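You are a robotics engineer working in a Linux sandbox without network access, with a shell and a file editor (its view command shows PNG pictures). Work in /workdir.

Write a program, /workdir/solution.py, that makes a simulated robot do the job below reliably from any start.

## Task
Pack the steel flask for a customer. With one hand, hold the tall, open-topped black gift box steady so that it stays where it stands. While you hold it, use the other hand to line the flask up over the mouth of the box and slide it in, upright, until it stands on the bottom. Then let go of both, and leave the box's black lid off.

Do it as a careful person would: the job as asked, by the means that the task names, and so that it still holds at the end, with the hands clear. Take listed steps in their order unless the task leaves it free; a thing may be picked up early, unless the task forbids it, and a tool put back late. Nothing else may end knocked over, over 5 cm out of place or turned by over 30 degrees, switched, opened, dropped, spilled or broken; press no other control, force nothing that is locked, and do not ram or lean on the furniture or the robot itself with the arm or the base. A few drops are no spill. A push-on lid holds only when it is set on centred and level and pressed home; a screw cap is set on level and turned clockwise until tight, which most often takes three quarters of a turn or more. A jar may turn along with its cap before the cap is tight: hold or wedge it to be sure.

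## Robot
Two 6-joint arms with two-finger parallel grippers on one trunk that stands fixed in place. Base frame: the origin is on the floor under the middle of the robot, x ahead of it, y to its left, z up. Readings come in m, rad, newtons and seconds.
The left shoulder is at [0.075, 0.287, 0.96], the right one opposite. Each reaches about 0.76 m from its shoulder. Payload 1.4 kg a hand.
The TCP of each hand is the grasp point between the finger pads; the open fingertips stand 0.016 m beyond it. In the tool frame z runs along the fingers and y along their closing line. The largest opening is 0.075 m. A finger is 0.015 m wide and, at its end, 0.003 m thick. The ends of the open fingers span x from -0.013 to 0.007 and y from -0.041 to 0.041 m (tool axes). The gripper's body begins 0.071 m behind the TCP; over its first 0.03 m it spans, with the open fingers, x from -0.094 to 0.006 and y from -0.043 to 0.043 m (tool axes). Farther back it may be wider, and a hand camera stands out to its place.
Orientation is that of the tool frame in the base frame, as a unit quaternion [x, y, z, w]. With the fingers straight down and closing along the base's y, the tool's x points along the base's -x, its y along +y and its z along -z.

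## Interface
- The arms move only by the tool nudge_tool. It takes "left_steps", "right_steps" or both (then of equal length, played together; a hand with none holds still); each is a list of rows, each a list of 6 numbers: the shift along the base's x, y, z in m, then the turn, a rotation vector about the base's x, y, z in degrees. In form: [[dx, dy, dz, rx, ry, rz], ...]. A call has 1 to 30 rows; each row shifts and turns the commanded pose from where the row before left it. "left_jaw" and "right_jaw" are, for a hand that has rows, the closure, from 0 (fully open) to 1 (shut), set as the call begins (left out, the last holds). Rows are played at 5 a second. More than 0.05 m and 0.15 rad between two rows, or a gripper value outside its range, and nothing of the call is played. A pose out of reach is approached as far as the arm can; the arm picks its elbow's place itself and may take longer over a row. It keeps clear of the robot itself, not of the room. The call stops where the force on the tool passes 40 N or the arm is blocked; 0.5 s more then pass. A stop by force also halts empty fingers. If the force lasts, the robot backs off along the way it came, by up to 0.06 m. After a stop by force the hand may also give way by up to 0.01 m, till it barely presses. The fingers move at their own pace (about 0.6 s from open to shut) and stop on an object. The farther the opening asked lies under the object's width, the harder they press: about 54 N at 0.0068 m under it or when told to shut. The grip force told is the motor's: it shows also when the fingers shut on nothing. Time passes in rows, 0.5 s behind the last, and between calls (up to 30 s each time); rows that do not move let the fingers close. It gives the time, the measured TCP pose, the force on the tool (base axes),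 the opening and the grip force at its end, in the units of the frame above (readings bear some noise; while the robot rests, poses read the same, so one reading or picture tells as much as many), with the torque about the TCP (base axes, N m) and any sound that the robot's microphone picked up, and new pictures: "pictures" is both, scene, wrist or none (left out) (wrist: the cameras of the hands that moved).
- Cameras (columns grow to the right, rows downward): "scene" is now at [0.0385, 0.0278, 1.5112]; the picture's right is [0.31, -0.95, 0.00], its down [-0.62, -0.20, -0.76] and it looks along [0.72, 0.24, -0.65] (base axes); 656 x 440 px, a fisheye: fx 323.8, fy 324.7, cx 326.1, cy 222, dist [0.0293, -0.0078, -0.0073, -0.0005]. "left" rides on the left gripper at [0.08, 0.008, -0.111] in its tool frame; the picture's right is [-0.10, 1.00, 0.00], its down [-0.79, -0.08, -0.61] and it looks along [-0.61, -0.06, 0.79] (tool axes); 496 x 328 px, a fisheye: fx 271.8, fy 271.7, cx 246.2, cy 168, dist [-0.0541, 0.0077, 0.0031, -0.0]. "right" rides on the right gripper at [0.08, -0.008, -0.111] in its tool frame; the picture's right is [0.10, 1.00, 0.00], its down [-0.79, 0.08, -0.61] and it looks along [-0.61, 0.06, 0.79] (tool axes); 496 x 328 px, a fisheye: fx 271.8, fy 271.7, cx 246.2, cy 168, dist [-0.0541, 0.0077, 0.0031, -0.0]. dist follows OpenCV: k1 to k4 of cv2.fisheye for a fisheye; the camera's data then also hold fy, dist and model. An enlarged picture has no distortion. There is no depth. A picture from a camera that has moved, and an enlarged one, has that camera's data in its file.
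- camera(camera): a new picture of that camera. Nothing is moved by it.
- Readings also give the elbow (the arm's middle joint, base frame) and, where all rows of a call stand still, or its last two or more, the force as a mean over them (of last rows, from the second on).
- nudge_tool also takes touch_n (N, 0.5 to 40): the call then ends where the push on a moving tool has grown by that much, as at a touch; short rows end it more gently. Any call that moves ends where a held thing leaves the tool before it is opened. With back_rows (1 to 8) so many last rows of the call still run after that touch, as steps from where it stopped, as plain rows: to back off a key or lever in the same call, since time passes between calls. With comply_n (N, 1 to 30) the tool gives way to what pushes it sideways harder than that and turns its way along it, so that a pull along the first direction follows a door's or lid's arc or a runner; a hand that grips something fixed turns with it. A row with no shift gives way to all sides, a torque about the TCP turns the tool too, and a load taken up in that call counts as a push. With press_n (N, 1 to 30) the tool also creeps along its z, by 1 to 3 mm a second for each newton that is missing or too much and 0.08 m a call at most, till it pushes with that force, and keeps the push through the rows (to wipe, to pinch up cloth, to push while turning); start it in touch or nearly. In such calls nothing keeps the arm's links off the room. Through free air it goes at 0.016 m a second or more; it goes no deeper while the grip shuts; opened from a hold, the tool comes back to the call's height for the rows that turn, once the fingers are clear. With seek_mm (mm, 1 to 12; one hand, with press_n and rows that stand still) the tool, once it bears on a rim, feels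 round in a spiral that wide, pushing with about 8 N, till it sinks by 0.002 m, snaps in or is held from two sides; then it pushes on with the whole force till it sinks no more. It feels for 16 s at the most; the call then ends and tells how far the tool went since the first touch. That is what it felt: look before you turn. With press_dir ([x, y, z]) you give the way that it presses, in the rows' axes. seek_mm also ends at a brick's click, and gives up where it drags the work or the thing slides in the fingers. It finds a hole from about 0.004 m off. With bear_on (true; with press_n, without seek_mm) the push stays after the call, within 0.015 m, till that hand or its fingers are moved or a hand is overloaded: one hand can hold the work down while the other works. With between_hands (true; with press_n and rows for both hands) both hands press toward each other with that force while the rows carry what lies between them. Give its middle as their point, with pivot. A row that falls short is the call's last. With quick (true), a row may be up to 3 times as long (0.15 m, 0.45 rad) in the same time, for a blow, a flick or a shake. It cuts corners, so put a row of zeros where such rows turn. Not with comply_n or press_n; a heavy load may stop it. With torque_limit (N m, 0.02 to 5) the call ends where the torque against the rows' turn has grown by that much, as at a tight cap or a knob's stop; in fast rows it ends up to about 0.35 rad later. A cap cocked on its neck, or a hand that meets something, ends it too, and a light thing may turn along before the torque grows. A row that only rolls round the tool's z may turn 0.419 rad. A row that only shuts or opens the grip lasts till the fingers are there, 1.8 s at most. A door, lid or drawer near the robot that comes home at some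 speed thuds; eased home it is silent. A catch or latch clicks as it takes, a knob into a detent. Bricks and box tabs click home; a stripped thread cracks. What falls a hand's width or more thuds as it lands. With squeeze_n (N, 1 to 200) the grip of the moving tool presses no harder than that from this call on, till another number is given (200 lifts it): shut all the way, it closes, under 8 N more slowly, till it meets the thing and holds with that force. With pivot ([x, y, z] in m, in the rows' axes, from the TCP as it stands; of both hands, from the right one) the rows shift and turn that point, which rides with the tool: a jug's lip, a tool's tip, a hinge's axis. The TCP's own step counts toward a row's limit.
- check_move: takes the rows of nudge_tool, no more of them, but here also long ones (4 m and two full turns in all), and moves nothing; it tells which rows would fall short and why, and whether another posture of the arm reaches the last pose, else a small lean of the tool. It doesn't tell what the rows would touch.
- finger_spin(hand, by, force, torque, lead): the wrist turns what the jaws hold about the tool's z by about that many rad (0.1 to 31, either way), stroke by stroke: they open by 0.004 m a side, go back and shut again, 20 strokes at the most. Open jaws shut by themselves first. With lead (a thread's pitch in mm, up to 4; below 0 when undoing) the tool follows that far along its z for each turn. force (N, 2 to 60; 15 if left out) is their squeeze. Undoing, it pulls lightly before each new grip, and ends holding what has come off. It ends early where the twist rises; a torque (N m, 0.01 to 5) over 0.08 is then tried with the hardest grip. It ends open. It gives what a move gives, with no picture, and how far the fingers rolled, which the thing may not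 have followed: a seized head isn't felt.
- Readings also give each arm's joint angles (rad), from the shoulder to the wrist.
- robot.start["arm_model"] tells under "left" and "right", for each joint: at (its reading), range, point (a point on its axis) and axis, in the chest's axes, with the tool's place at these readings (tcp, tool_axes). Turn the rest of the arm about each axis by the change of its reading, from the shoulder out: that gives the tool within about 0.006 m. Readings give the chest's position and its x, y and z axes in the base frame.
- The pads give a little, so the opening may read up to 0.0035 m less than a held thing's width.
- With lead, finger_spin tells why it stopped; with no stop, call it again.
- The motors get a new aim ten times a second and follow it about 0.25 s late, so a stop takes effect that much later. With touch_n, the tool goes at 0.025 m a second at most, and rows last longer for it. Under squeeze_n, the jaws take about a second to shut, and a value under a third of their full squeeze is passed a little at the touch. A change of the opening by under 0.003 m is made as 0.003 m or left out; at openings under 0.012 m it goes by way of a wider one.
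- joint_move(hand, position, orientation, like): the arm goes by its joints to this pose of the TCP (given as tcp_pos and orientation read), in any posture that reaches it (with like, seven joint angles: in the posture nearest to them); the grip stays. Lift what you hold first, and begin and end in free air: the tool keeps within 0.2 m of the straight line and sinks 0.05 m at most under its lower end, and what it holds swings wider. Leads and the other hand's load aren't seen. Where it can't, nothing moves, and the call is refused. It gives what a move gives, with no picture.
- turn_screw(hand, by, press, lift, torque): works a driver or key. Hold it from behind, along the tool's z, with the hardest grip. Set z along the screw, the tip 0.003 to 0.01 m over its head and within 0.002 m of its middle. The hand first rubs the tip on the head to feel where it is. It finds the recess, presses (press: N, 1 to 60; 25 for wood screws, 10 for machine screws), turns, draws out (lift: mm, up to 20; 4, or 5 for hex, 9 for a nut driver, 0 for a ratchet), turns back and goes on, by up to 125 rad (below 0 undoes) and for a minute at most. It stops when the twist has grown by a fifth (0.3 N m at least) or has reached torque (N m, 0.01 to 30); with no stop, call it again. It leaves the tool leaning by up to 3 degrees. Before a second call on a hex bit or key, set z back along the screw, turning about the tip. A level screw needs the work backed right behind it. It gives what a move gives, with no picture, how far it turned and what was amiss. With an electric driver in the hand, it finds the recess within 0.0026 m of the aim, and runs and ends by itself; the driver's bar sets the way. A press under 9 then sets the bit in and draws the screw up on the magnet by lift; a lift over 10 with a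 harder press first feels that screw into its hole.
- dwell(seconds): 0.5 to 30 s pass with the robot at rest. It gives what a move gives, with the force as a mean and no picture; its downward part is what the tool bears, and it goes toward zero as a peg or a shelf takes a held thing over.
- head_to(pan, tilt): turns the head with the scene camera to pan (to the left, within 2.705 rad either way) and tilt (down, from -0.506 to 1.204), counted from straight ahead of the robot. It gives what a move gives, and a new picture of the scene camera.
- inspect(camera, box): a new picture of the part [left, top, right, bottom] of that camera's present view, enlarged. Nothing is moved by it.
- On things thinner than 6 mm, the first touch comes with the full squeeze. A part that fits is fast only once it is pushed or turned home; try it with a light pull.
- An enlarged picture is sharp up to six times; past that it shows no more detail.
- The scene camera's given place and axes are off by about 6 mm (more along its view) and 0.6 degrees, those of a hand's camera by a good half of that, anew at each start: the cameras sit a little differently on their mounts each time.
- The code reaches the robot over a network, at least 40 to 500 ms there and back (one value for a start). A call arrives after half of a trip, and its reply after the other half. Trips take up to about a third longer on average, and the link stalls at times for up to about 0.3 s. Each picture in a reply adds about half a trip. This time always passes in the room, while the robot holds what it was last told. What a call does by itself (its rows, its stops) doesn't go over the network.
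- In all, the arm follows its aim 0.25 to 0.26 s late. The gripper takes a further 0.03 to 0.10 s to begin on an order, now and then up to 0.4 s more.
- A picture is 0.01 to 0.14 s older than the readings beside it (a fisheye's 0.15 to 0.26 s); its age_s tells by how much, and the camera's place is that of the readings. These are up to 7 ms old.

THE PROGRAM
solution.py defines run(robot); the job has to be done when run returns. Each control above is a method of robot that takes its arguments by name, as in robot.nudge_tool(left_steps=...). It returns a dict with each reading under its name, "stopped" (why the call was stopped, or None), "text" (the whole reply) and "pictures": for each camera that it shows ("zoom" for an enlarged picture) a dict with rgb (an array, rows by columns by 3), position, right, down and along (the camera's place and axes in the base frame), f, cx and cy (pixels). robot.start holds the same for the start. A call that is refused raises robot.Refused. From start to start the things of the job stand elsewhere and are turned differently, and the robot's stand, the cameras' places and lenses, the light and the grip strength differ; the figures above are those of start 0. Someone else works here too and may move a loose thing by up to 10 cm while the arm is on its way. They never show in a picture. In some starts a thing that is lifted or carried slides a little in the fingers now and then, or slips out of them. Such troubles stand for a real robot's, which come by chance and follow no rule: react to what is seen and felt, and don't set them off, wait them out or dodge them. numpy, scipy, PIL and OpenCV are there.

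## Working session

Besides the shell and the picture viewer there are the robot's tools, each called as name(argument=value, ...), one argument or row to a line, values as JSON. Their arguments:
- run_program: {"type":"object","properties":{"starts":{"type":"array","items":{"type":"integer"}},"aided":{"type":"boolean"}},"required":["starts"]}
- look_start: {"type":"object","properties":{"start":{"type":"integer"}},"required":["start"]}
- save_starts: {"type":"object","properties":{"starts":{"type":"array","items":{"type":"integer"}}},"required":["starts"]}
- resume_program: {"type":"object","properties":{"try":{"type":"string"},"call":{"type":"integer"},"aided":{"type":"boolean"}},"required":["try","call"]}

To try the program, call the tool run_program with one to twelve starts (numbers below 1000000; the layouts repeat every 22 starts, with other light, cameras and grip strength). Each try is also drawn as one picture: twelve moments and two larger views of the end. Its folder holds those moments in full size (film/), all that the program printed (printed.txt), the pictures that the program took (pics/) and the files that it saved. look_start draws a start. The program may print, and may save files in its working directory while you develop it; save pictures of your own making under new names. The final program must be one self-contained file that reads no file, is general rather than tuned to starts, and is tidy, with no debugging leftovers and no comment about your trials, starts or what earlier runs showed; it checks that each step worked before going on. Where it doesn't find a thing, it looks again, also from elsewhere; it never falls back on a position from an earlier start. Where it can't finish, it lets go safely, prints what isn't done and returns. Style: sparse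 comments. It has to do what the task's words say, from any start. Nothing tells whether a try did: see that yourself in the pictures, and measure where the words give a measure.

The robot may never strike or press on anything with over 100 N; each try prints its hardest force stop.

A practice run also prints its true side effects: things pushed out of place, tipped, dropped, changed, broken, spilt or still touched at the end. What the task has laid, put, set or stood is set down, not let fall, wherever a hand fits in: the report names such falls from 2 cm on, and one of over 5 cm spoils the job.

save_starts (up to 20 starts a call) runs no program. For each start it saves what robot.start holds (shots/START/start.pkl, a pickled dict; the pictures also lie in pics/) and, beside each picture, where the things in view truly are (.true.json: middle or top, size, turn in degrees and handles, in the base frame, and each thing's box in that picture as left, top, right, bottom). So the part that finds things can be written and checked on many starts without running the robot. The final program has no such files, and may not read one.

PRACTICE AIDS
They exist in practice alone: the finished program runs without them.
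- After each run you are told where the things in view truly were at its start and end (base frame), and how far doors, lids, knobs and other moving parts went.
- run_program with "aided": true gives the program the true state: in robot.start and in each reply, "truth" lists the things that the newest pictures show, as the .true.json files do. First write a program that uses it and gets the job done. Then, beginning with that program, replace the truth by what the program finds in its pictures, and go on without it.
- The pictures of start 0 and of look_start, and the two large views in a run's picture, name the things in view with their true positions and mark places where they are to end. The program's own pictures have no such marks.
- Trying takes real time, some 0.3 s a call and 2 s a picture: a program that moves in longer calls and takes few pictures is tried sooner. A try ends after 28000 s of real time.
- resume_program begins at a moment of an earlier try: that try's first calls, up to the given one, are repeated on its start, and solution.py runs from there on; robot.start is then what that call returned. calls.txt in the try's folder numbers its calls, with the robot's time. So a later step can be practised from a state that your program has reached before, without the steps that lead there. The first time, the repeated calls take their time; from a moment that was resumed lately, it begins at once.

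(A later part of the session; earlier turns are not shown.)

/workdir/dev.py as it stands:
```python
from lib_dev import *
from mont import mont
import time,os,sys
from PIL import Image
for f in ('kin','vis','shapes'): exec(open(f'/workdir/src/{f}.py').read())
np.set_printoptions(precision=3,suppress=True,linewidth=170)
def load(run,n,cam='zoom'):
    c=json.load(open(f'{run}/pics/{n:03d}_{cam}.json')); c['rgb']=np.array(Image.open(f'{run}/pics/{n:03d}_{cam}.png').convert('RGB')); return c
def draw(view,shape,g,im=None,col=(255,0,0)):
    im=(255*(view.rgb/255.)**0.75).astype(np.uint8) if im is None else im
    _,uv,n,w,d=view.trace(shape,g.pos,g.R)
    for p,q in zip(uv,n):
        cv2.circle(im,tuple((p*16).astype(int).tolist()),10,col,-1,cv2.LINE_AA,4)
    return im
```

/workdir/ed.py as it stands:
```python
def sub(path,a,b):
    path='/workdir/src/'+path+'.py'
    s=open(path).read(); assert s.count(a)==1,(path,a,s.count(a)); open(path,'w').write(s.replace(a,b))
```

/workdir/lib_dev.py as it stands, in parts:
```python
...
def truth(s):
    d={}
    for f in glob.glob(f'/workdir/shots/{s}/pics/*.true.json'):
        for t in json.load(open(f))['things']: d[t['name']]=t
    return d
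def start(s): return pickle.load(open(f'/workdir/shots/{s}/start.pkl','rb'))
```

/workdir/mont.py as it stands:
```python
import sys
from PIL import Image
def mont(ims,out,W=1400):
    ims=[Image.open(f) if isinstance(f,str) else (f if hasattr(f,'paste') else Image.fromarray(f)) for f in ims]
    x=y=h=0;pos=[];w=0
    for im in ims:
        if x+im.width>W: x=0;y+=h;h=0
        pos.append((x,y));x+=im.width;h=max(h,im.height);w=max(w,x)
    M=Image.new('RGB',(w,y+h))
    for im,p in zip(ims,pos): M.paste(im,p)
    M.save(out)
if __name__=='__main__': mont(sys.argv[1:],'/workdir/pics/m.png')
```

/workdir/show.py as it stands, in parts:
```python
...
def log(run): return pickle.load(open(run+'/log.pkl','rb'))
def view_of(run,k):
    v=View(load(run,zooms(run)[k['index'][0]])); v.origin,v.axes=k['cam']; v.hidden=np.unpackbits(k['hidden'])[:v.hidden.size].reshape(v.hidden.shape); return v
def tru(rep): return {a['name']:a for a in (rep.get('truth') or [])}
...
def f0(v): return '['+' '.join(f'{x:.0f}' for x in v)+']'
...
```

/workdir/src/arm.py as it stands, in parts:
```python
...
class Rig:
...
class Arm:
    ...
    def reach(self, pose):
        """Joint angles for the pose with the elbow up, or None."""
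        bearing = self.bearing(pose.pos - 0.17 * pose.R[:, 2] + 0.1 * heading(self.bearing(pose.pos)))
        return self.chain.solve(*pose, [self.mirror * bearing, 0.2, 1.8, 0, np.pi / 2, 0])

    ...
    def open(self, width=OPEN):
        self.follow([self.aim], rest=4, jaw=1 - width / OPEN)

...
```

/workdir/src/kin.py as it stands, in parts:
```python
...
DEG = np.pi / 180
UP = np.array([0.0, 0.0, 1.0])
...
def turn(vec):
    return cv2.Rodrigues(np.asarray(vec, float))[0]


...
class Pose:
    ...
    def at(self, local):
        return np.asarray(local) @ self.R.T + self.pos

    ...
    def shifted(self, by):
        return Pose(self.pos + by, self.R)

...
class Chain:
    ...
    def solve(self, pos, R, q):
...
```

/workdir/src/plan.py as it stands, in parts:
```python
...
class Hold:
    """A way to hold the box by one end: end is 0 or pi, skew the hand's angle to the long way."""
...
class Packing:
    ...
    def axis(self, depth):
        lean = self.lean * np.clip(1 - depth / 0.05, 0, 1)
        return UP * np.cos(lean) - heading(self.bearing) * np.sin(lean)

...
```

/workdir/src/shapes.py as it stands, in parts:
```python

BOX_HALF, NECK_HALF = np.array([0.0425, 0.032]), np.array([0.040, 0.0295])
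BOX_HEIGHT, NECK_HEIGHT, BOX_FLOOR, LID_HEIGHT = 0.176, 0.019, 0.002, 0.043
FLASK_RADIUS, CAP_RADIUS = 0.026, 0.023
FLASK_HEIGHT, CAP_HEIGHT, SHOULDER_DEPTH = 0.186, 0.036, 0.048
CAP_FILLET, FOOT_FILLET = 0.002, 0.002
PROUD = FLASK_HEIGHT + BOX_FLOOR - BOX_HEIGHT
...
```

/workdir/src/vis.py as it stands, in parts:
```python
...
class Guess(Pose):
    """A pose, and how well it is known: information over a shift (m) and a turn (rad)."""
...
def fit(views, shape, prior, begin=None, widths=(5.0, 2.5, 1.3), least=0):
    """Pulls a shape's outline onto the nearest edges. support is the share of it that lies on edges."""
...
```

View /workdir/pics/m.png

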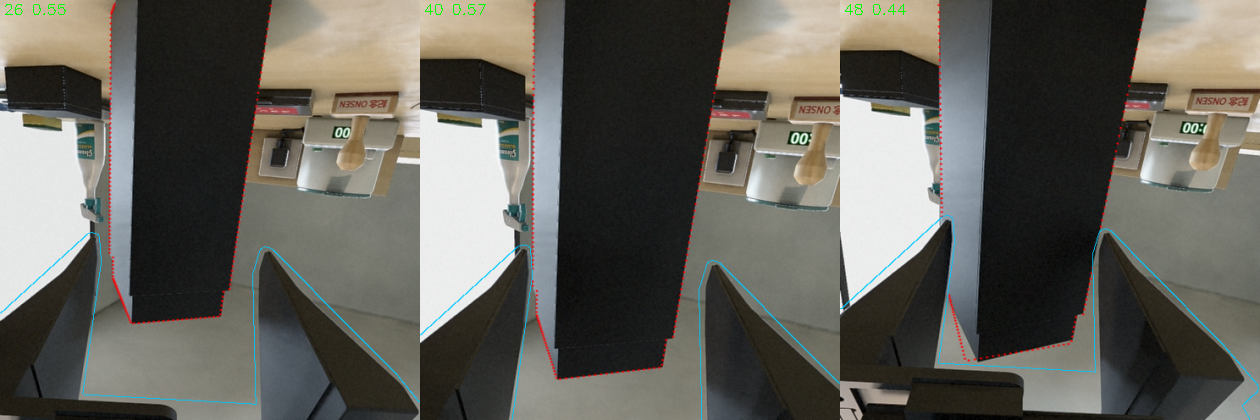

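```bash
cd /workdir && python3 - <<'E'
from show import *
import re
seen=0
for run in sorted(glob.glob('runs/00[78]_*')):
    L=log(run)
    for i,(n,k,r) in enumerate(L):
        if n=='nudge_tool':
            extra=[l for l in r['text'].split('\n') if not re.match(r'(t:|left_|right_|chest|head pan|truth)',l) and 'mean' not in l]
            if extra and seen<26: seen+=1; print(run[5:],i,r['stopped'],extra,[x for x in r if not re.match(r'(t$|left_|right_|chest|head pan|truth|text|stopped|pictures)',x)])
E
```

```text
007_start0 1 None ["right joints allow a turn about the tool's z of: [1.571, -2.793]"] ["right joints allow a turn about the tool's z of"]
007_start0 3 None ["right joints allow a turn about the tool's z of: [2.094, -2.094]"] ["right joints allow a turn about the tool's z of"]
007_start0 6 None ["left joints allow a turn about the tool's z of: [3.142, -1.047]"] ["left joints allow a turn about the tool's z of"]
007_start0 8 None ["left joints allow a turn about the tool's z of: [2.094, -2.094]"] ["left joints allow a turn about the tool's z of"]
007_start0 19 None ["right joints allow a turn about the tool's z of: [0.349, -1.222]"] ["right joints allow a turn about the tool's z of"]
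007_start0 23 None ["right joints allow a turn about the tool's z of: [3.316, -0.873]"] ["right joints allow a turn about the tool's z of"]
007_start0 27 None ["right joints allow a turn about the tool's z of: [3.142, -1.047]"] ["right joints allow a turn about the tool's z of"]
007_start0 29 None ["right joints allow a turn about the tool's z of: [3.142, -1.047]"] ["right joints allow a turn about the tool's z of"]
007_start0 31 None ["right joints allow a turn about the tool's z of: [3.142, -1.047]"] ["right joints allow a turn about the tool's z of"]
007_start0 33 None ["right joints allow a turn about the tool's z of: [3.142, -1.047]"] ["right joints allow a turn about the tool's z of"]
007_start0 35 None ["right joints allow a turn about the tool's z of: [3.142, -1.047]"] ["right joints allow a turn about the tool's z of"]
007_start0 39 None ["right joints allow a turn about the tool's z of: [2.967, -1.222]"] ["right joints allow a turn about the tool's z of"]
007_start0 41 None ["right joints allow a turn about the tool's z of: [2.967, -1.222]"] ["right joints allow a turn about the tool's z of"]
007_start0 45 None ["right joints allow a turn about the tool's z of: [2.967, -1.222]"] ["right joints allow a turn about the tool's z of"]
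007_start0 50 None ["left joints allow a turn about the tool's z of: [1.396, -2.793]"] ["left joints allow a turn about the tool's z of"]
007_start0 54 None ["left joints allow a turn about the tool's z of: [1.92, -1.92]"] ["left joints allow a turn about the tool's z of"]
007_start0 58 None ["left joints allow a turn about the tool's z of: [1.745, -2.094]"] ["left joints allow a turn about the tool's z of"]
007_start0 60 None ["left joints allow a turn about the tool's z of: [1.92, -2.094]"] ["left joints allow a turn about the tool's z of"]
007_start0 64 None ["left joints allow a turn about the tool's z of: [1.92, -2.094]"] ["left joints allow a turn about the tool's z of"]
007_start0 66 None ["left joints allow a turn about the tool's z of: [1.745, -2.094]"] ["left joints allow a turn about the tool's z of"]
007_start0 70 None ["left joints allow a turn about the tool's z of: [1.745, -2.094]"] ["left joints allow a turn about the tool's z of"]
007_start0 74 None ["left joints allow a turn about the tool's z of: [1.92, -2.094]"] ["left joints allow a turn about the tool's z of"]
007_start0 76 None ["left joints allow a turn about the tool's z of: [1.92, -1.92]"] ["left joints allow a turn about the tool's z of"]
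007_start0 88 None ["left joints allow a turn about the tool's z of: [1.92, -1.92]"] ["left joints allow a turn about the tool's z of"]
007_start0 90 None ["left joints allow a turn about the tool's z of: [1.92, -1.92]"] ["left joints allow a turn about the tool's z of"]
007_start0 92 None ["left joints allow a turn about the tool's z of: [1.92, -1.92]"] ["left joints allow a turn about the tool's z of"]
```

```bash
cd /workdir && cat > t11.py <<'E'
from show import *
import re
seen=0
for run in sorted(glob.glob('runs/'+sys.argv[1])):
    L=log(run); c=0
    for i,(n,k,r) in enumerate(L):
        if n=='nudge_tool':
            extra=[l for l in r['text'].split('\n') if not re.match(r'(t:|left_|right_|chest|head pan|truth)',l) and 'mean' not in l and 'joints allow' not in l]
            if extra and c<4: c+=1; print(run[5:],i,r['stopped'],extra,[x for x in r if not re.match(r'(t$|left|right|chest|head pan|truth|text|stopped|pictures)',x)])
E
python3 t11.py '00[78]_*'
```

```text
007_start10 72 stopped in row 4 (left hand): the held thing left the tool; the commanded pose is now the measured one ['stopped in row 4 (left hand): the held thing left the tool; the commanded pose is now the measured one'] []
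007_start12 140 None ['left hand out of reach, approached as far as the arm can: row 12 (row 12: the arm is stretched; short by 0.005 m and 0.017 rad)'] []
007_start12 152 None ['left hand out of reach, approached as far as the arm can: row 3 (row 3: the arm is stretched; short by 0.008 m and 0.017 rad)'] []
007_start12 164 None ['left hand out of reach, approached as far as the arm can: row 2 (row 2: the arm is stretched; short by 0.006 m and 0.0 rad)'] []
007_start12 178 None ['left hand out of reach, approached as far as the arm can: row 3 (row 3: the arm is stretched; short by 0.015 m and 0.0 rad)'] []
008_start10 58 None ['right hand out of reach, approached as far as the arm can: row 6 (row 6: joint 4 at its end (1 is at the shoulder); short by 0.033 m and 0.0 rad)'] []
008_start10 70 None ['right hand out of reach, approached as far as the arm can: row 15 (row 15: the arm is stretched; short by 0.007 m and 0.035 rad)'] []
008_start10 81 None ['right hand out of reach, approached as far as the arm can: row 19 (row 19: joint 4 at its end (1 is at the shoulder); short by 0.004 m and 0.035 rad)'] []
008_start10 99 None ['right hand out of reach, approached as far as the arm can: row 1 (row 1: joint 4 at its end (1 is at the shoulder); short by 0.005 m and 0.0 rad)'] []
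008_start2 6 None ['left hand out of reach, approached as far as the arm can: row 2 (row 2: joint 4 at its end (1 is at the shoulder); short by 0.01 m and 0.035 rad)'] []
008_start2 121 None ["left hand out of reach, approached as far as the arm can: row 8 (row 8: the arm can't take that pose from this posture; short by 0.015 m and 0.035 rad)"] []
008_start2 134 None ["left hand out of reach, approached as far as the arm can: row 3 (row 3: the arm can't take that pose from this posture; short by 0.01 m and 0.017 rad)"] []
008_start2 320 None ["left hand out of reach, approached as far as the arm can: row 5 (row 5: the arm can't take that pose from this posture; short by 0.005 m and 0.0 rad)"] []
```

```bash
cd /workdir
cat > t12.py <<'E'
from dev import *
exec(open('src/arm.py').read()); exec(open('src/plan.py').read())
class R: start=start(0)
rig=Rig(R); K,H=rig.left,rig.right
np.set_printoptions(precision=2)
for s in map(int,sys.argv[1:]):
    T=truth(s); P=lambda n,h:Pose(np.array(T[n]['centre'])+UP*h/2,turn(UP*T[n]['yaw']*DEG)) if n in T else None
    box=P('tall gift box',.176)
    for skew in (0,9,13):
      for pitch in (8,16,24,30):
        for depth in (0.03,0.085):
            h=Hold(0,skew*DEG,pitch*DEG,depth); t=box*h.grip
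            def any_reach(p):
                for q4,q6 in ((0,0),(1.2,1.7),(-1.2,-1.7)):
                    q=H.chain.solve(*p,[1.1,0.3,1.9,q4,2.6,q6])
                    if q is not None: return q
            print(skew,pitch,depth,H.reach(t) is not None,any_reach(t),any_reach(t.shifted(-box.R[:,0]*0.04)))
E
python3 t12.py 10; for s in 3 12 1 4; do echo == $s; python3 show.py 008_start$s mtn 60 300 | grep -v -e settle -e withdraw | cut -c1-100; done
```

```text
0 8 0.03 False None None
0 8 0.085 False None None
0 16 0.03 False None None
0 16 0.085 False None None
0 24 0.03 True [1.01 0.68 1.28 1.49 2.7  1.9 ] None
0 24 0.085 True [1.01 0.73 1.41 1.3  2.7  1.9 ] None
0 30 0.03 True [0.98 0.63 1.3  1.4  2.61 1.79] None
0 30 0.085 True [0.98 0.67 1.44 1.21 2.61 1.79] [1.08 0.75 1.33 1.4  2.58 1.97]
9 8 0.03 True [1.09 0.67 1.46 1.44 2.99 2.01] None
9 8 0.085 True [1.09 0.76 1.55 1.26 2.99 2.01] None
9 16 0.03 True [1.07 0.56 1.54 1.17 2.86 1.71] None
9 16 0.085 True [1.07 0.64 1.65 0.99 2.86 1.71] [1.16 0.76 1.46 1.36 2.83 2.03]
9 24 0.03 True [1.03 0.5  1.54 1.1  2.72 1.58] [1.13 0.6  1.4  1.37 2.71 1.82]
9 24 0.085 True [1.03 0.57 1.67 0.91 2.72 1.58] [1.13 0.66 1.53 1.18 2.71 1.82]
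9 30 0.03 True [1.   0.48 1.53 1.09 2.62 1.51] [1.1  0.55 1.41 1.3  2.61 1.71]
9 30 0.085 True [1.   0.54 1.66 0.89 2.62 1.51] [1.1  0.61 1.55 1.11 2.61 1.71]
13 8 0.03 True [1.09 0.5  1.72 0.89 3.   1.54] None
13 8 0.085 True [1.09 0.6  1.8  0.71 3.   1.54] None
13 16 0.03 True [1.07 0.45 1.7  0.87 2.86 1.45] [1.17 0.58 1.51 1.28 2.85 1.81]
13 16 0.085 True [1.07 0.54 1.81 0.68 2.86 1.45] [1.17 0.66 1.61 1.1  2.85 1.81]
13 24 0.03 True [1.03 0.42 1.67 0.9  2.72 1.4 ] [1.13 0.51 1.53 1.18 2.72 1.65]
13 24 0.085 True [1.03 0.5  1.79 0.7  2.72 1.4 ] [1.13 0.58 1.65 0.98 2.72 1.65]
13 30 0.03 True [1.   0.41 1.63 0.93 2.61 1.37] [1.1  0.48 1.52 1.14 2.62 1.57]
13 30 0.085 True [1.   0.47 1.76 0.73 2.61 1.37] [1.1  0.54 1.65 0.95 2.62 1.57]
== 3
71 64s L grip [456 192 971] lag [1 -1 4] F [0 -1 2] w45.9 
75 67s L carry [450 192 985] lag [-5 -1 -17] F [0 -1 -5] w45.9 
78    held tcp=[0.3 -0.4 -14.8] top=[-14.5 0.1 -3.1] axis=[-0.3 -10.6]
80 72s L carry [555 39 1174] lag [-0 3 -11] F [-5 2 -5] w45.9 
83    held tcp=[-0.1 0.3 -15.5] top=[-15.3 -0.2 -2.8] axis=[-0.2 -11.4]
84    TRUE box [500 -53 883] -18.0 0 flask rel [-21.1 -109.9 26.0] 1
88    rel by=scene foot=[-24.2 -111.6 25.2] tilt=[1.0 0.4]
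90 76s L carry [498 -58 1174] lag [0 4 -8] F [-3 1 -3] w45.9 
93    held tcp=[0.8 -0.6 -14.8] top=[-14.3 -0.1 -3.8] axis=[-0.5 -10.8]
94    TRUE box [500 -53 883] -18.0 0 flask rel [2.8 -2.2 25.0] 0
97    rel by=scene foot=[1.7 -2.8 24.1] tilt=[0.2 0.5]
101    rel by=side foot=[2.9 -2.1 25.2] tilt=[0.2 0.5]
103 80s L line_up [500 -60 1171] lag [0 4 -6] F [1 -0 1] w45.9 
106    held tcp=[0.8 -0.5 -14.7] top=[-14.3 -0.2 -3.7] axis=[-0.5 -10.7]
107    TRUE box [500 -53 883] -18.0 0 flask rel [1.0 0.3 21.0] 0
110    rel by=scene foot=[0.1 -0.6 21.6] tilt=[0.7 0.5]
114    rel by=side foot=[0.1 -0.2 21.7] tilt=[0.7 0.5]
116 83s L line_up [501 -61 1161] lag [1 2 -10] F [0 -1 -1] w45.9 
119    held tcp=[0.7 -0.5 -14.7] top=[-14.3 -0.2 -3.6] axis=[-0.5 -10.6]
120    TRUE box [500 -53 883] -18.0 0 flask rel [-0.3 1.0 11.0] 0
123    rel by=scene foot=[-0.4 0.2 11.6] tilt=[0.3 0.5]
127    rel by=side foot=[-0.4 0.6 11.6] tilt=[0.3 0.5]
129 87s L line_up [502 -62 1156] lag [2 1 -11] F [3 -1 1] w45.9 
131 88s L line_up [502 -61 1156] lag [2 1 -12] F [3 -0 -0] w45.9 
134    held tcp=[0.7 -0.5 -14.7] top=[-14.3 -0.2 -3.6] axis=[-0.6 -10.6]
135    TRUE box [500 -53 883] -18.0 0 flask rel [-0.3 1.0 7.0] 1
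138    rel by=scene foot=[-0.4 0.3 7.0] tilt=[0.1 0.5]
142    rel by=side foot=[-0.6 0.6 6.9] tilt=[0.1 0.5]
144 92s L enter [504 -62 1129] lag [5 -0 -18] F [6 -3 1] w45.9 
147    held tcp=[0.7 -0.5 -14.7] top=[-14.3 -0.2 -3.6] axis=[-0.5 -10.6]
148    TRUE box [500 -53 883] -18.0 0 flask rel [-1.3 0.6 -21.0] 1
151    rel by=scene foot=[1.6 0.2 -20.4] tilt=[-1.1 0.7]
155    rel by=side foot=[0.5 0.3 -21.5] tilt=[-1.1 0.7]
157 97s L lower [500 -58 1102] lag [2 -1 -17] F [2 -2 -0] w45.9 
160    held tcp=[0.3 -0.3 -14.7] top=[-14.4 -0.1 -3.1] axis=[-0.5 -10.3]
161    TRUE box [500 -54 883] -18.0 0 flask rel [2.9 0.9 -47.0] 1
164    rel by=scene foot=[3.5 2.3 -47.5] tilt=[0.0 -0.3]
168    rel by=side foot=[2.7 2.4 -48.1] tilt=[0.0 -0.3]
170 102s L lower [497 -57 1071] lag [-3 -0 -6] F [-5 1 -3] w45.9 
173    held tcp=[0.0 -0.2 -14.8] top=[-14.5 0.1 -2.8] axis=[-0.3 -10.2]
174    TRUE box [500 -54 883] -18.0 0 flask rel [4.4 -0.7 -77.0] 1
177    rel by=scene foot=[5.6 1.0 -77.2] tilt=[0.4 -0.5]
181    rel by=side foot=[4.3 0.9 -78.3] tilt=[0.4 -0.5]
183 106s L lower [503 -58 1025] lag [-1 -0 -6] F [-3 0 -1] w45.9 
187    mouth top=[-0.2 -0.8 63.0] foot=[-1.8 -0.5 -122.8]
189 109s L lower [503 -58 1002] lag [-0 -0 -1] F [0 -1 1] w45.9 
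193    mouth top=[-0.8 -1.8 40.4] foot=[-3.2 -2.7 -145.9]
194    end left=28.143 rim=19.028
196 112s L lower [504 -59 982] lag [0 -1 -0] F [0 -0 1] w45.9 
200    mouth top=[-1.0 -2.6 19.9] foot=[-4.2 -3.2 -165.8]
201    TRUE box [500 -54 883] -18.0 0 flask rel [-2.2 -2.8 -165.0] 1
203 116s L grip [504 -59 982] lag [0 -1 -0] F [4 -3 -0] w46.7 
207    mouth top=[-1.0 -2.7 19.3] foot=[-6.6 -4.4 -166.3]
208    TRUE box [500 -54 883] -18.0 0 flask rel [-4.1 -3.4 -166.0] 2
210 120s L open [506 -58 984] lag [2 -0 2] F [-1 -0 0] w51.6 
211    TRUE box [500 -53 883] -17.0 0 flask rel [-2.9 -4.0 -174.0] 0
213 122s L let_go [506 -58 1009] lag [2 0 -14] F [-0 -1 -2] w51.6 
219 133s R open [460 -41 950] lag [-1 0 2] F [-2 -1 -0] w74.8 
224    TRUE box [500 -53 883] -17.0 0 flask rel [-3.2 -3.1 -174.0] 0
== 12
75 56s L grip [537 129 960] lag [2 1 3] F [2 0 0] w46.1 
79 58s L carry [532 132 968] lag [-4 3 -24] F [1 -0 -4] w46.1 
82    held tcp=[0.6 -0.2 -15.9] top=[-15.9 -0.1 -0.6] axis=[0.2 0.2]
84 63s L carry [474 -213 1165] lag [2 4 -16] F [-4 6 -4] w46.1 
87    held tcp=[-0.2 0.4 -17.2] top=[-17.2 -0.2 0.2] axis=[0.4 -0.6]
88    TRUE box [411 -296 881] 177.0 0 flask rel [-54.1 -95.0 24.0] 2
92    rel by=scene foot=[54.3 98.6 28.6] tilt=[-1.7 -1.6]
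94 67s L carry [420 -307 1160] lag [3 1 -15] F [-6 10 -4] w46.1 
97    held tcp=[-1.2 1.4 -18.9] top=[-18.9 -0.4 1.2] axis=[0.6 -1.7]
98    TRUE box [411 -296 881] 177.0 0 flask rel [-5.0 0.7 17.0] 1
101    rel by=scene foot=[3.4 1.0 22.2] tilt=[-0.7 -0.4]
105    rel by=side foot=[4.6 -0.4 20.6] tilt=[-0.7 -0.4]
107 69s L line_up [419 -308 1136] lag [6 -1 -34] F [-3 5 -6] w46.1 
109 71s L line_up [415 -305 1167] lag [3 1 -17] F [5 -6 0] w46.1 
112    held tcp=[-1.1 1.3 -18.7] top=[-18.8 -0.3 1.1] axis=[0.8 -1.6]
113    TRUE box [411 -295 881] 177.0 0 flask rel [-0.1 2.0 23.0] 0
116    rel by=scene foot=[-1.1 -0.4 27.4] tilt=[-0.6 -0.0]
120    rel by=side foot=[-0.4 -1.2 26.4] tilt=[-0.5 -0.0]
122 73s L line_up [416 -307 1148] lag [4 -2 -31] F [3 -6 -0] w46.1 
125    held tcp=[-1.3 1.4 -18.9] top=[-19.0 -0.4 1.3] axis=[0.8 -1.7]
126    TRUE box [411 -295 881] 177.0 0 flask rel [-1.1 1.9 3.0] 2
129    rel by=scene foot=[-2.6 1.4 8.1] tilt=[0.4 -1.4]
133    rel by=side foot=[-1.3 -0.0 6.5] tilt=[0.4 -1.3]
135 76s L enter [417 -307 1126] lag [3 -3 -32] F [6 -9 0] w46.1 
138    held tcp=[-1.3 1.3 -18.8] top=[-18.9 -0.3 1.2] axis=[0.8 -1.7]
139    TRUE box [411 -295 881] 177.0 0 flask rel [-0.1 2.0 -19.0] 1
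142    rel by=scene foot=[-2.5 0.6 -15.0] tilt=[0.5 -1.2]
146    rel by=side foot=[-1.9 -0.4 -15.8] tilt=[0.5 -1.1]
148 79s L lower [414 -303 1099] lag [0 -4 -25] F [4 -6 0] w46.1 
151    held tcp=[-1.7 1.8 -19.6] top=[-19.7 -0.4 1.6] axis=[1.1 -2.2]
152    TRUE box [411 -295 881] 177.0 0 flask rel [4.9 1.3 -45.0] 1
155    rel by=scene foot=[-4.0 -1.7 -43.4] tilt=[-0.3 0.4]
159    rel by=side foot=[-5.4 -1.3 -42.5] tilt=[-0.2 0.4]
161 82s L lower [413 -300 1066] lag [-4 -2 -10] F [-6 6 -2] w46.1 
164    held tcp=[-2.8 2.9 -21.1] top=[-21.3 -0.5 2.6] axis=[1.9 -3.3]
165    TRUE box [411 -295 881] 177.0 0 flask rel [4.2 -3.8 -77.0] 2
168    rel by=scene foot=[-4.6 -3.4 -76.6] tilt=[0.2 2.7]
172    rel by=side foot=[-7.3 -0.4 -74.3] tilt=[0.5 2.3]
174 86s L lower [418 -305 1019] lag [-3 -0 -6] F [-2 3 -0] w46.1 
178    mouth top=[-1.2 -2.3 65.0] foot=[-3.6 -4.9 -120.6]
180 88s L lower [422 -303 987] lag [0 -1 -8] F [7 -8 0] w46.1 
184    mouth top=[3.5 -0.6 34.7] foot=[6.2 -5.1 -151.2]
185    end left=22.783 rim=2.384
187 90s L lower [422 -303 985] lag [0 -1 0] F [3 -5 0] w46.1 
191    mouth top=[4.6 0.1 33.7] foot=[6.9 -7.1 -152.2]
192    TRUE box [411 -293 881] 178.0 0 flask rel [-10.9 -4.4 -158.0] 3
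194 93s L grip [423 -302 985] lag [1 -0 0] F [3 -4 1] w46.6 
198    mouth top=[5.3 0.9 33.3] foot=[7.3 -7.6 -152.4]
199    TRUE box [411 -293 881] 178.0 0 flask rel [-10.9 -4.4 -158.0] 3
201 95s L open [426 -301 986] lag [4 1 1] F [4 -3 1] w51.7 
202    TRUE box [411 -293 881] 178.0 0 flask rel [-13.9 -2.5 -174.0] 0
204 97s L let_go [426 -302 1010] lag [4 0 -15] F [0 0 -3] w51.7 
210 107s R open [381 -295 961] lag [-2 1 -2] F [-1 -1 -1] w75.1 
215    TRUE box [411 -293 881] 178.0 0 flask rel [-13.9 -2.5 -174.0] 0
== 1
89 70s L grip [518 223 986] lag [-2 -1 -5] F [-2 -1 -0] w46.4 
93 72s L carry [516 224 1005] lag [-5 -1 -21] F [1 0 -5] w46.4 
96    held tcp=[-3.1 0.6 -19.0] top=[-19.2 0.5 -1.5] axis=[0.2 -13.6]
98 76s L carry [539 130 1193] lag [-3 4 -15] F [-5 1 -5] w46.2 
101    held tcp=[-3.6 0.7 -16.9] top=[-17.3 0.6 -1.1] axis=[0.6 -15.5]
102    TRUE box [565 37 890] 52.0 0 flask rel [66.3 75.9 28.0] 2
106    rel by=scene foot=[65.8 77.1 32.8] tilt=[-1.2 0.6]
108 80s L carry [563 36 1184] lag [-2 4 -12] F [-4 3 -4] w46.2 
111    held tcp=[-1.3 0.2 -15.4] top=[-15.3 0.3 -2.4] axis=[0.1 -13.7]
112    TRUE box [565 37 890] 52.0 0 flask rel [7.0 -0.9 19.0] 1
115    rel by=scene foot=[9.1 -1.4 20.4] tilt=[-0.9 -0.0]
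119    rel by=side foot=[8.2 -1.6 20.8] tilt=[-0.8 0.1]
121 83s L line_up [561 30 1172] lag [1 2 -19] F [3 -1 1] w46.2 
124    held tcp=[-1.9 0.9 -16.2] top=[-16.2 -0.2 -2.2] axis=[0.2 -14.9]
125    TRUE box [565 37 890] 52.0 0 flask rel [0.6 -0.8 6.0] 1
128    rel by=scene foot=[1.0 -0.2 7.2] tilt=[-0.3 -0.6]
132    rel by=side foot=[0.4 -0.1 7.5] tilt=[-0.2 -0.6]
134 87s L enter [562 29 1146] lag [2 2 -23] F [5 -2 1] w46.2 
137    held tcp=[-1.7 0.9 -16.3] top=[-16.2 -0.2 -2.5] axis=[0.2 -15.2]
138    TRUE box [565 37 890] 52.0 0 flask rel [0.4 -2.2 -20.0] 1
141    rel by=scene foot=[2.3 -2.0 -18.2] tilt=[-0.5 -0.7]
145    rel by=side foot=[0.4 -0.5 -16.9] tilt=[-0.3 -0.9]
147 91s L lower [558 32 1113] lag [1 1 -23] F [6 -3 -0] w46.2 
150    held tcp=[-1.8 0.9 -16.3] top=[-16.3 -0.2 -2.4] axis=[0.1 -15.2]
151    TRUE box [565 37 890] 52.0 0 flask rel [-1.2 1.6 -53.0] 1
154    rel by=scene foot=[-0.6 1.2 -51.1] tilt=[-0.1 -0.1]
158    rel by=side foot=[-1.9 2.2 -50.6] tilt=[0.1 -0.4]
160 95s L lower [557 32 1077] lag [-1 1 -20] F [4 -1 -0] w46.2 
163    held tcp=[-1.7 0.9 -16.2] top=[-16.2 -0.3 -2.4] axis=[0.1 -15.1]
164    TRUE box [565 37 890] 52.0 0 flask rel [-2.0 1.0 -89.0] 1
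168    rel by=scene foot=[6.6 -11.7 -87.9] tilt=[0.7 2.5]
172    rel by=side foot=[6.6 -11.7 -87.9] tilt=[0.7 2.5]
174 99s L lower [550 27 1052] lag [1 1 -8] F [4 -1 -1] w46.2 
178    mouth top=[-3.9 -3.9 78.3] foot=[2.4 -8.6 -112.9]
180 102s L lower [548 28 1032] lag [1 2 8] F [1 -0 2] w46.2 
184    mouth top=[-7.7 6.7 56.8] foot=[-5.0 0.8 -129.2]
185    end left=44.769 rim=32.849
187 105s L lower [550 32 1012] lag [4 6 13] F [-1 2 3] w46.2 
191    mouth top=[-2.4 9.2 34.7] foot=[1.1 1.5 -150.6]
192    TRUE box [563 39 890] 53.0 0 flask rel [-1.6 3.8 -152.0] 2
194 108s L grip [550 32 1012] lag [4 6 13] F [1 2 4] w46.9 
198    mouth top=[-2.2 9.3 34.6] foot=[1.8 1.5 -150.5]
199    TRUE box [563 39 890] 53.0 0 flask rel [-0.2 3.6 -152.0] 2
201 111s L open [552 34 1013] lag [5 8 14] F [0 2 3] w51.7 
202    TRUE box [563 39 890] 53.0 0 flask rel [0.2 1.4 -174.0] 0
204 113s L let_go [549 31 1027] lag [3 5 -12] F [0 0 -3] w51.7 
210 121s R open [542 20 963] lag [-0 1 -1] F [-0 -0 -1] w75.0 
215    TRUE box [563 39 890] 52.0 0 flask rel [0.2 1.4 -174.0] 0
== 4
65 50s L grip [391 104 965] lag [-1 1 -2] F [-2 1 2] w46.2 
69 52s L carry [388 105 985] lag [-4 2 -16] F [3 -0 -4] w46.2 
72    held tcp=[-0.5 0.4 -14.3] top=[-14.0 0.1 -3.0] axis=[0.4 -14.5]
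74 55s L carry [553 89 1164] lag [-3 1 -14] F [-5 1 -5] w46.2 
77    held tcp=[-1.1 1.1 -15.1] top=[-15.0 0.1 -2.6] axis=[0.6 -15.5]
78    TRUE box [586 7 880] -139.0 0 flask rel [27.3 86.3 23.0] 1
82    rel by=scene foot=[23.8 87.7 24.3] tilt=[1.1 0.2]
84 59s L carry [593 5 1166] lag [0 3 -9] F [-7 2 -6] w46.2 
87    held tcp=[-1.0 1.2 -15.1] top=[-15.0 -0.1 -2.7] axis=[0.6 -15.6]
88    TRUE box [586 7 880] -139.0 0 flask rel [7.3 -3.7 24.0] 0
91    rel by=scene foot=[5.7 -2.7 26.7] tilt=[-0.1 0.4]
95    rel by=side foot=[7.3 -2.8 25.7] tilt=[-0.2 0.2]
97 61s L line_up [591 1 1140] lag [4 1 -30] F [8 -3 2] w46.2 
99 62s L line_up [588 2 1169] lag [3 2 -18] F [3 -1 2] w46.2 
101 64s L line_up [587 1 1153] lag [4 0 -26] F [8 -2 3] w46.2 
104    held tcp=[-1.0 1.3 -15.1] top=[-15.0 -0.2 -2.6] axis=[0.5 -15.6]
105    TRUE box [586 7 880] -139.0 0 flask rel [0.1 -1.4 10.0] 1
108    rel by=scene foot=[-0.0 -0.7 10.2] tilt=[0.1 -0.7]
112    rel by=side foot=[-0.1 0.7 11.0] tilt=[-0.0 -0.8]
114 65s L line_up [586 2 1153] lag [3 1 -23] F [8 -3 3] w46.2 
117    held tcp=[-1.0 1.3 -15.1] top=[-15.0 -0.1 -2.6] axis=[0.5 -15.6]
118    TRUE box [586 7 880] -139.0 0 flask rel [0.1 -1.4 10.0] 0
121    rel by=scene foot=[0.6 -1.1 9.9] tilt=[-0.1 -0.5]
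125    rel by=side foot=[0.1 0.6 11.1] tilt=[-0.2 -0.5]
127 67s L line_up [586 2 1150] lag [3 1 -23] F [7 -3 2] w46.2 
130    held tcp=[-1.0 1.3 -15.1] top=[-15.0 -0.1 -2.6] axis=[0.5 -15.6]
131    TRUE box [586 7 880] -139.0 0 flask rel [0.1 -1.4 7.0] 0
134    rel by=scene foot=[-0.2 -0.8 7.8] tilt=[-0.0 -0.5]
138    rel by=side foot=[-0.2 0.5 8.6] tilt=[-0.2 -0.5]
140 70s L enter [587 1 1128] lag [3 1 -23] F [7 -2 2] w46.2 
143    held tcp=[-1.0 1.4 -15.2] top=[-15.0 -0.3 -2.5] axis=[0.4 -15.6]
144    TRUE box [586 7 880] -139.0 0 flask rel [-0.6 -2.2 -16.0] 1
147    rel by=scene foot=[2.9 -3.6 -15.6] tilt=[-0.7 0.0]
151    rel by=side foot=[-0.7 -1.2 -13.4] tilt=[-0.3 -0.2]
153 73s L lower [586 3 1091] lag [2 0 -23] F [6 -2 -0] w46.2 
156    held tcp=[-0.9 1.5 -15.2] top=[-15.1 -0.4 -2.5] axis=[0.3 -15.6]
157    TRUE box [586 7 880] -139.0 0 flask rel [-2.1 -0.9 -52.0] 0
160    rel by=scene foot=[0.7 -2.9 -51.8] tilt=[-0.7 0.7]
164    rel by=side foot=[-2.4 -0.8 -49.7] tilt=[-0.3 0.5]
166 76s L lower [586 3 1058] lag [-1 -1 -15] F [1 -0 -1] w46.2 
169    held tcp=[-1.0 1.7 -15.3] top=[-15.2 -0.6 -2.4] axis=[0.1 -15.8]
170    TRUE box [586 7 880] -139.0 0 flask rel [-2.8 -0.2 -84.0] 0
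173    rel by=scene foot=[-0.5 -1.7 -83.6] tilt=[-1.0 0.7]
177    rel by=side foot=[-1.2 -1.3 -82.9] tilt=[-0.9 0.7]
179 80s L lower [587 7 1026] lag [-2 1 -5] F [0 -1 0] w46.2 
183    mouth top=[-0.4 2.6 74.1] foot=[1.4 -0.2 -115.1]
185 82s L lower [588 6 991] lag [-3 1 -5] F [0 0 0] w46.2 
189    mouth top=[0.5 -0.3 35.7] foot=[-2.3 -0.6 -150.3]
190    end left=23.714 rim=15.618
192 84s L lower [588 5 972] lag [-3 1 -4] F [0 -0 1] w46.2 
196    mouth top=[0.7 -0.6 16.3] foot=[-2.4 -1.3 -169.7]
197    TRUE box [586 7 880] -139.0 0 flask rel [0.0 0.0 -170.0] 1
199 88s L grip [588 5 972] lag [-3 1 -3] F [2 -0 -0] w46.9 
203    mouth top=[0.9 -0.5 16.4] foot=[-1.7 -2.1 -169.5]
204    TRUE box [586 7 880] -139.0 0 flask rel [0.0 0.0 -170.0] 1
206 90s L open [591 6 976] lag [-0 1 0] F [-3 0 -0] w51.9 
207    TRUE box [587 7 880] -139.0 0 flask rel [0.7 0.8 -173.0] 2
209 92s L let_go [592 5 1004] lag [1 1 -12] F [-1 0 -3] w51.9 
215 100s R open [556 -4 964] lag [-1 -1 3] F [-3 -2 -0] w75.0 
220    TRUE box [586 6 880] -140.0 0 flask rel [-2.2 0.5 -174.0] 0
```

```bash
cd /workdir
python3 show.py 008_start12 p 345 77 81 86 96 150 163 176 177 182 183 189 190
```

```text
(no output)
```

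View /workdir/pics/m.png

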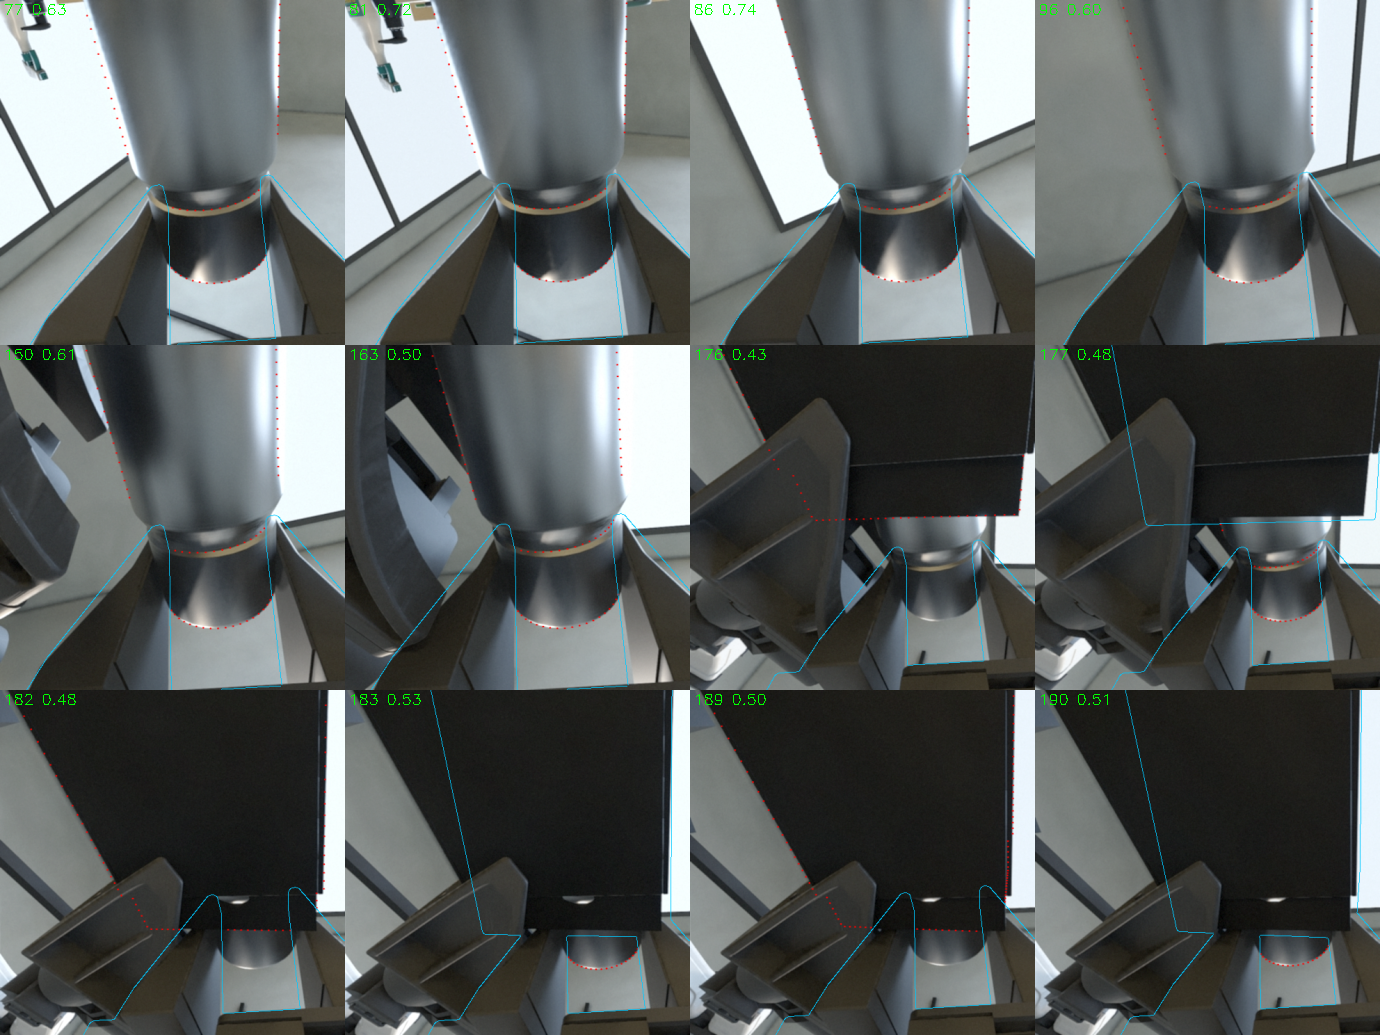

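```bash
cd /workdir && nproc && cat > t13.py <<'E'
import show,dev
from show import *
def collect(shape,cond):
    out=[]
    for run in sorted(glob.glob('runs/00[678]_*')):
        L=log(run); cnt={}
        for i,(n,k,_) in enumerate(L[:170]):
            if n=='search' and k['shape']==shape and cond(k):
                key=(k['index'][1],k['where'][-1]); cnt[key]=cnt.get(key,0)+1
                if cnt[key]<=3: out.append((view_of(run,k),k))
    return out
def score(data,shape):
    s=[]
    for v,k in data:
        p,R=k['out'][:2]
        s.append(fit([v],getattr(dev,shape),Guess(p,R,0.02,0.05),None,(2.0,1.2,0.8)).support)
    return np.mean(s)
def tune(data,shape,params):
    print(len(data),score(data,shape))
    for r in range(3):
        for name,idx,step in params:
            def setv(x):
                if idx is None: setattr(dev,name,x)
                else: getattr(dev,name)[idx]=x
            x0=getattr(dev,name) if idx is None else getattr(dev,name)[idx]
            xs=x0+np.arange(-2,3)*step/(1+r); sc=[]
            for x in xs: setv(x); sc.append(score(data,shape))
            setv(xs[np.argmax(sc)])
            if r==2: print(name,idx,round(xs[np.argmax(sc)]*1000,2),np.round(sc,4),flush=True)
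if __name__=='__main__':
  if sys.argv[1]=='f':
    d=collect('flask_outline',lambda k:k['out'][3]>0.45 and k['where'][-1] in('find','sight','measure'))
    tune(d,'flask_outline',[('CAP_RADIUS',None,.0003),('CAP_HEIGHT',None,.001),('CAP_FILLET',None,.0007),('FLASK_HEIGHT',None,.001),('FOOT_FILLET',None,.0009),('SHOULDER_DEPTH',None,.001)])
  else:
    d=collect('box_outline',lambda k:k['out'][3]>0.55 and k['where'][-1] in('find','sight'))
    tune(d,'box_outline',[('BOX_HALF',0,.0003),('BOX_HALF',1,.0003),('NECK_HALF',0,.0004),('NECK_HALF',1,.0004),('NECK_HEIGHT',None,.001),('BOX_HEIGHT',None,.0006)])
E
(timeout 560 python3 t13.py f > /tmp/f.txt &  timeout 560 python3 t13.py b > /tmp/b.txt; wait); cat /tmp/f.txt /tmp/b.txt
```

```text
2
102 0.5355201997843982
CAP_RADIUS None 23.55 [0.558 0.564 0.566 0.567 0.563]
CAP_HEIGHT None 35.0 [0.547 0.56  0.567 0.56  0.552]
CAP_FILLET None 2.47 [0.565 0.568 0.567 0.565 0.564]
FLASK_HEIGHT None 186.0 [0.567 0.567 0.568 0.566 0.565]
FOOT_FILLET None 1.85 [0.567 0.567 0.568 0.568 0.568]
SHOULDER_DEPTH None 45.5 [0.559 0.564 0.568 0.566 0.56 ]
53 0.750453243746741
BOX_HALF 0 42.05 [0.789 0.791 0.792 0.792 0.79 ]
BOX_HALF 1 31.7 [0.786 0.791 0.792 0.788 0.779]
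NECK_HALF 0 40.0 [0.784 0.789 0.792 0.791 0.788]
NECK_HALF 1 29.5 [0.77  0.784 0.792 0.788 0.772]
NECK_HEIGHT None 18.0 [0.79  0.791 0.792 0.791 0.791]
BOX_HEIGHT None 174.2 [0.791 0.792 0.792 0.792 0.791]
```

```bash
cd /workdir && python3 - <<'E'
from ed import *
sub('shapes','np.array([0.0425, 0.032]), np.array([0.040, 0.0295])','np.array([0.0424, 0.032]), np.array([0.0403, 0.0298])')
sub('shapes','0.176, 0.019, 0.002, 0.043','0.176, 0.018, 0.002, 0.043')
sub('shapes','0.026, 0.023','0.026, 0.0235')
sub('shapes','0.186, 0.036, 0.048','0.186, 0.035, 0.0455')
sub('shapes','FOOT_FILLET = 0.002, 0.002','FOOT_FILLET = 0.0024, 0.002')
E
cat > t14.py <<'E'
from show import *
for run in sorted(glob.glob('runs/00[78]_*')):
    L=log(run); res=[]
    for i,(n,k,_) in enumerate(L[:140]):
        if n=='inspect': T=tru(_)
        if n=='search' and k['index'][1]=='scene' and k['out'][3]>0.45:
            v=view_of(run,k); p,R=k['out'][:2]
            if k['shape']=='box_outline':
                b=fit([v],box_outline,Guess(p,R,0.02,0.01),None,(2.5,1.3,1.3)); bs=b
                if k['where'][-1]=='find': b0=b; tb0=np.array(T['tall gift box']['centre'])
            elif 'steel flask' in T and T['steel flask']['tilt']<5:
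                f=fit([v],flask_outline,Guess(p,R,0.02,0.02),None,(2.5,1.3,1.3))
                e=(f.at(-UP*.093)-b0.at(-UP*.088))-(np.array(T['steel flask']['centre'])-tb0)
                res.append(f0(e*1000))
    print(run[5:],*res[:6])
E
python3 t14.py
```

```text
007_start0 [-1 1 2] [2 0 11]
007_start10 [-1 1 0]
007_start12 [-1 2 3]
007_start13 [-3 -0 2] [-3 -2 2] [-1 -2 0] [2 -2 -2] [1 -2 -2] [-1 -1 -1]
007_start3 [-2 1 -1]
007_start6 [1 0 -1] [0 0 -2] [1 1 -3] [1 0 -2] [-1 -0 2]
008_start1 [-1 -0 4] [2 -1 3] [3 -1 3]
008_start10 [-1 1 0] [-2 0 1]
008_start12 [-2 1 4] [-0 1 3] [-0 0 3] [-2 2 5] [-2 2 5] [-3 1 5]
008_start2 [-0 0 1] [2 -1 -0] [2 -1 -0]
008_start3 [-2 0 -2] [0 2 -1] [1 2 -2] [-1 1 1] [-1 1 2] [-1 1 1]
008_start4 [-3 1 3] [-0 0 1] [-1 0 1] [-1 -0 2] [4 -0 -3] [4 -0 -3]
```

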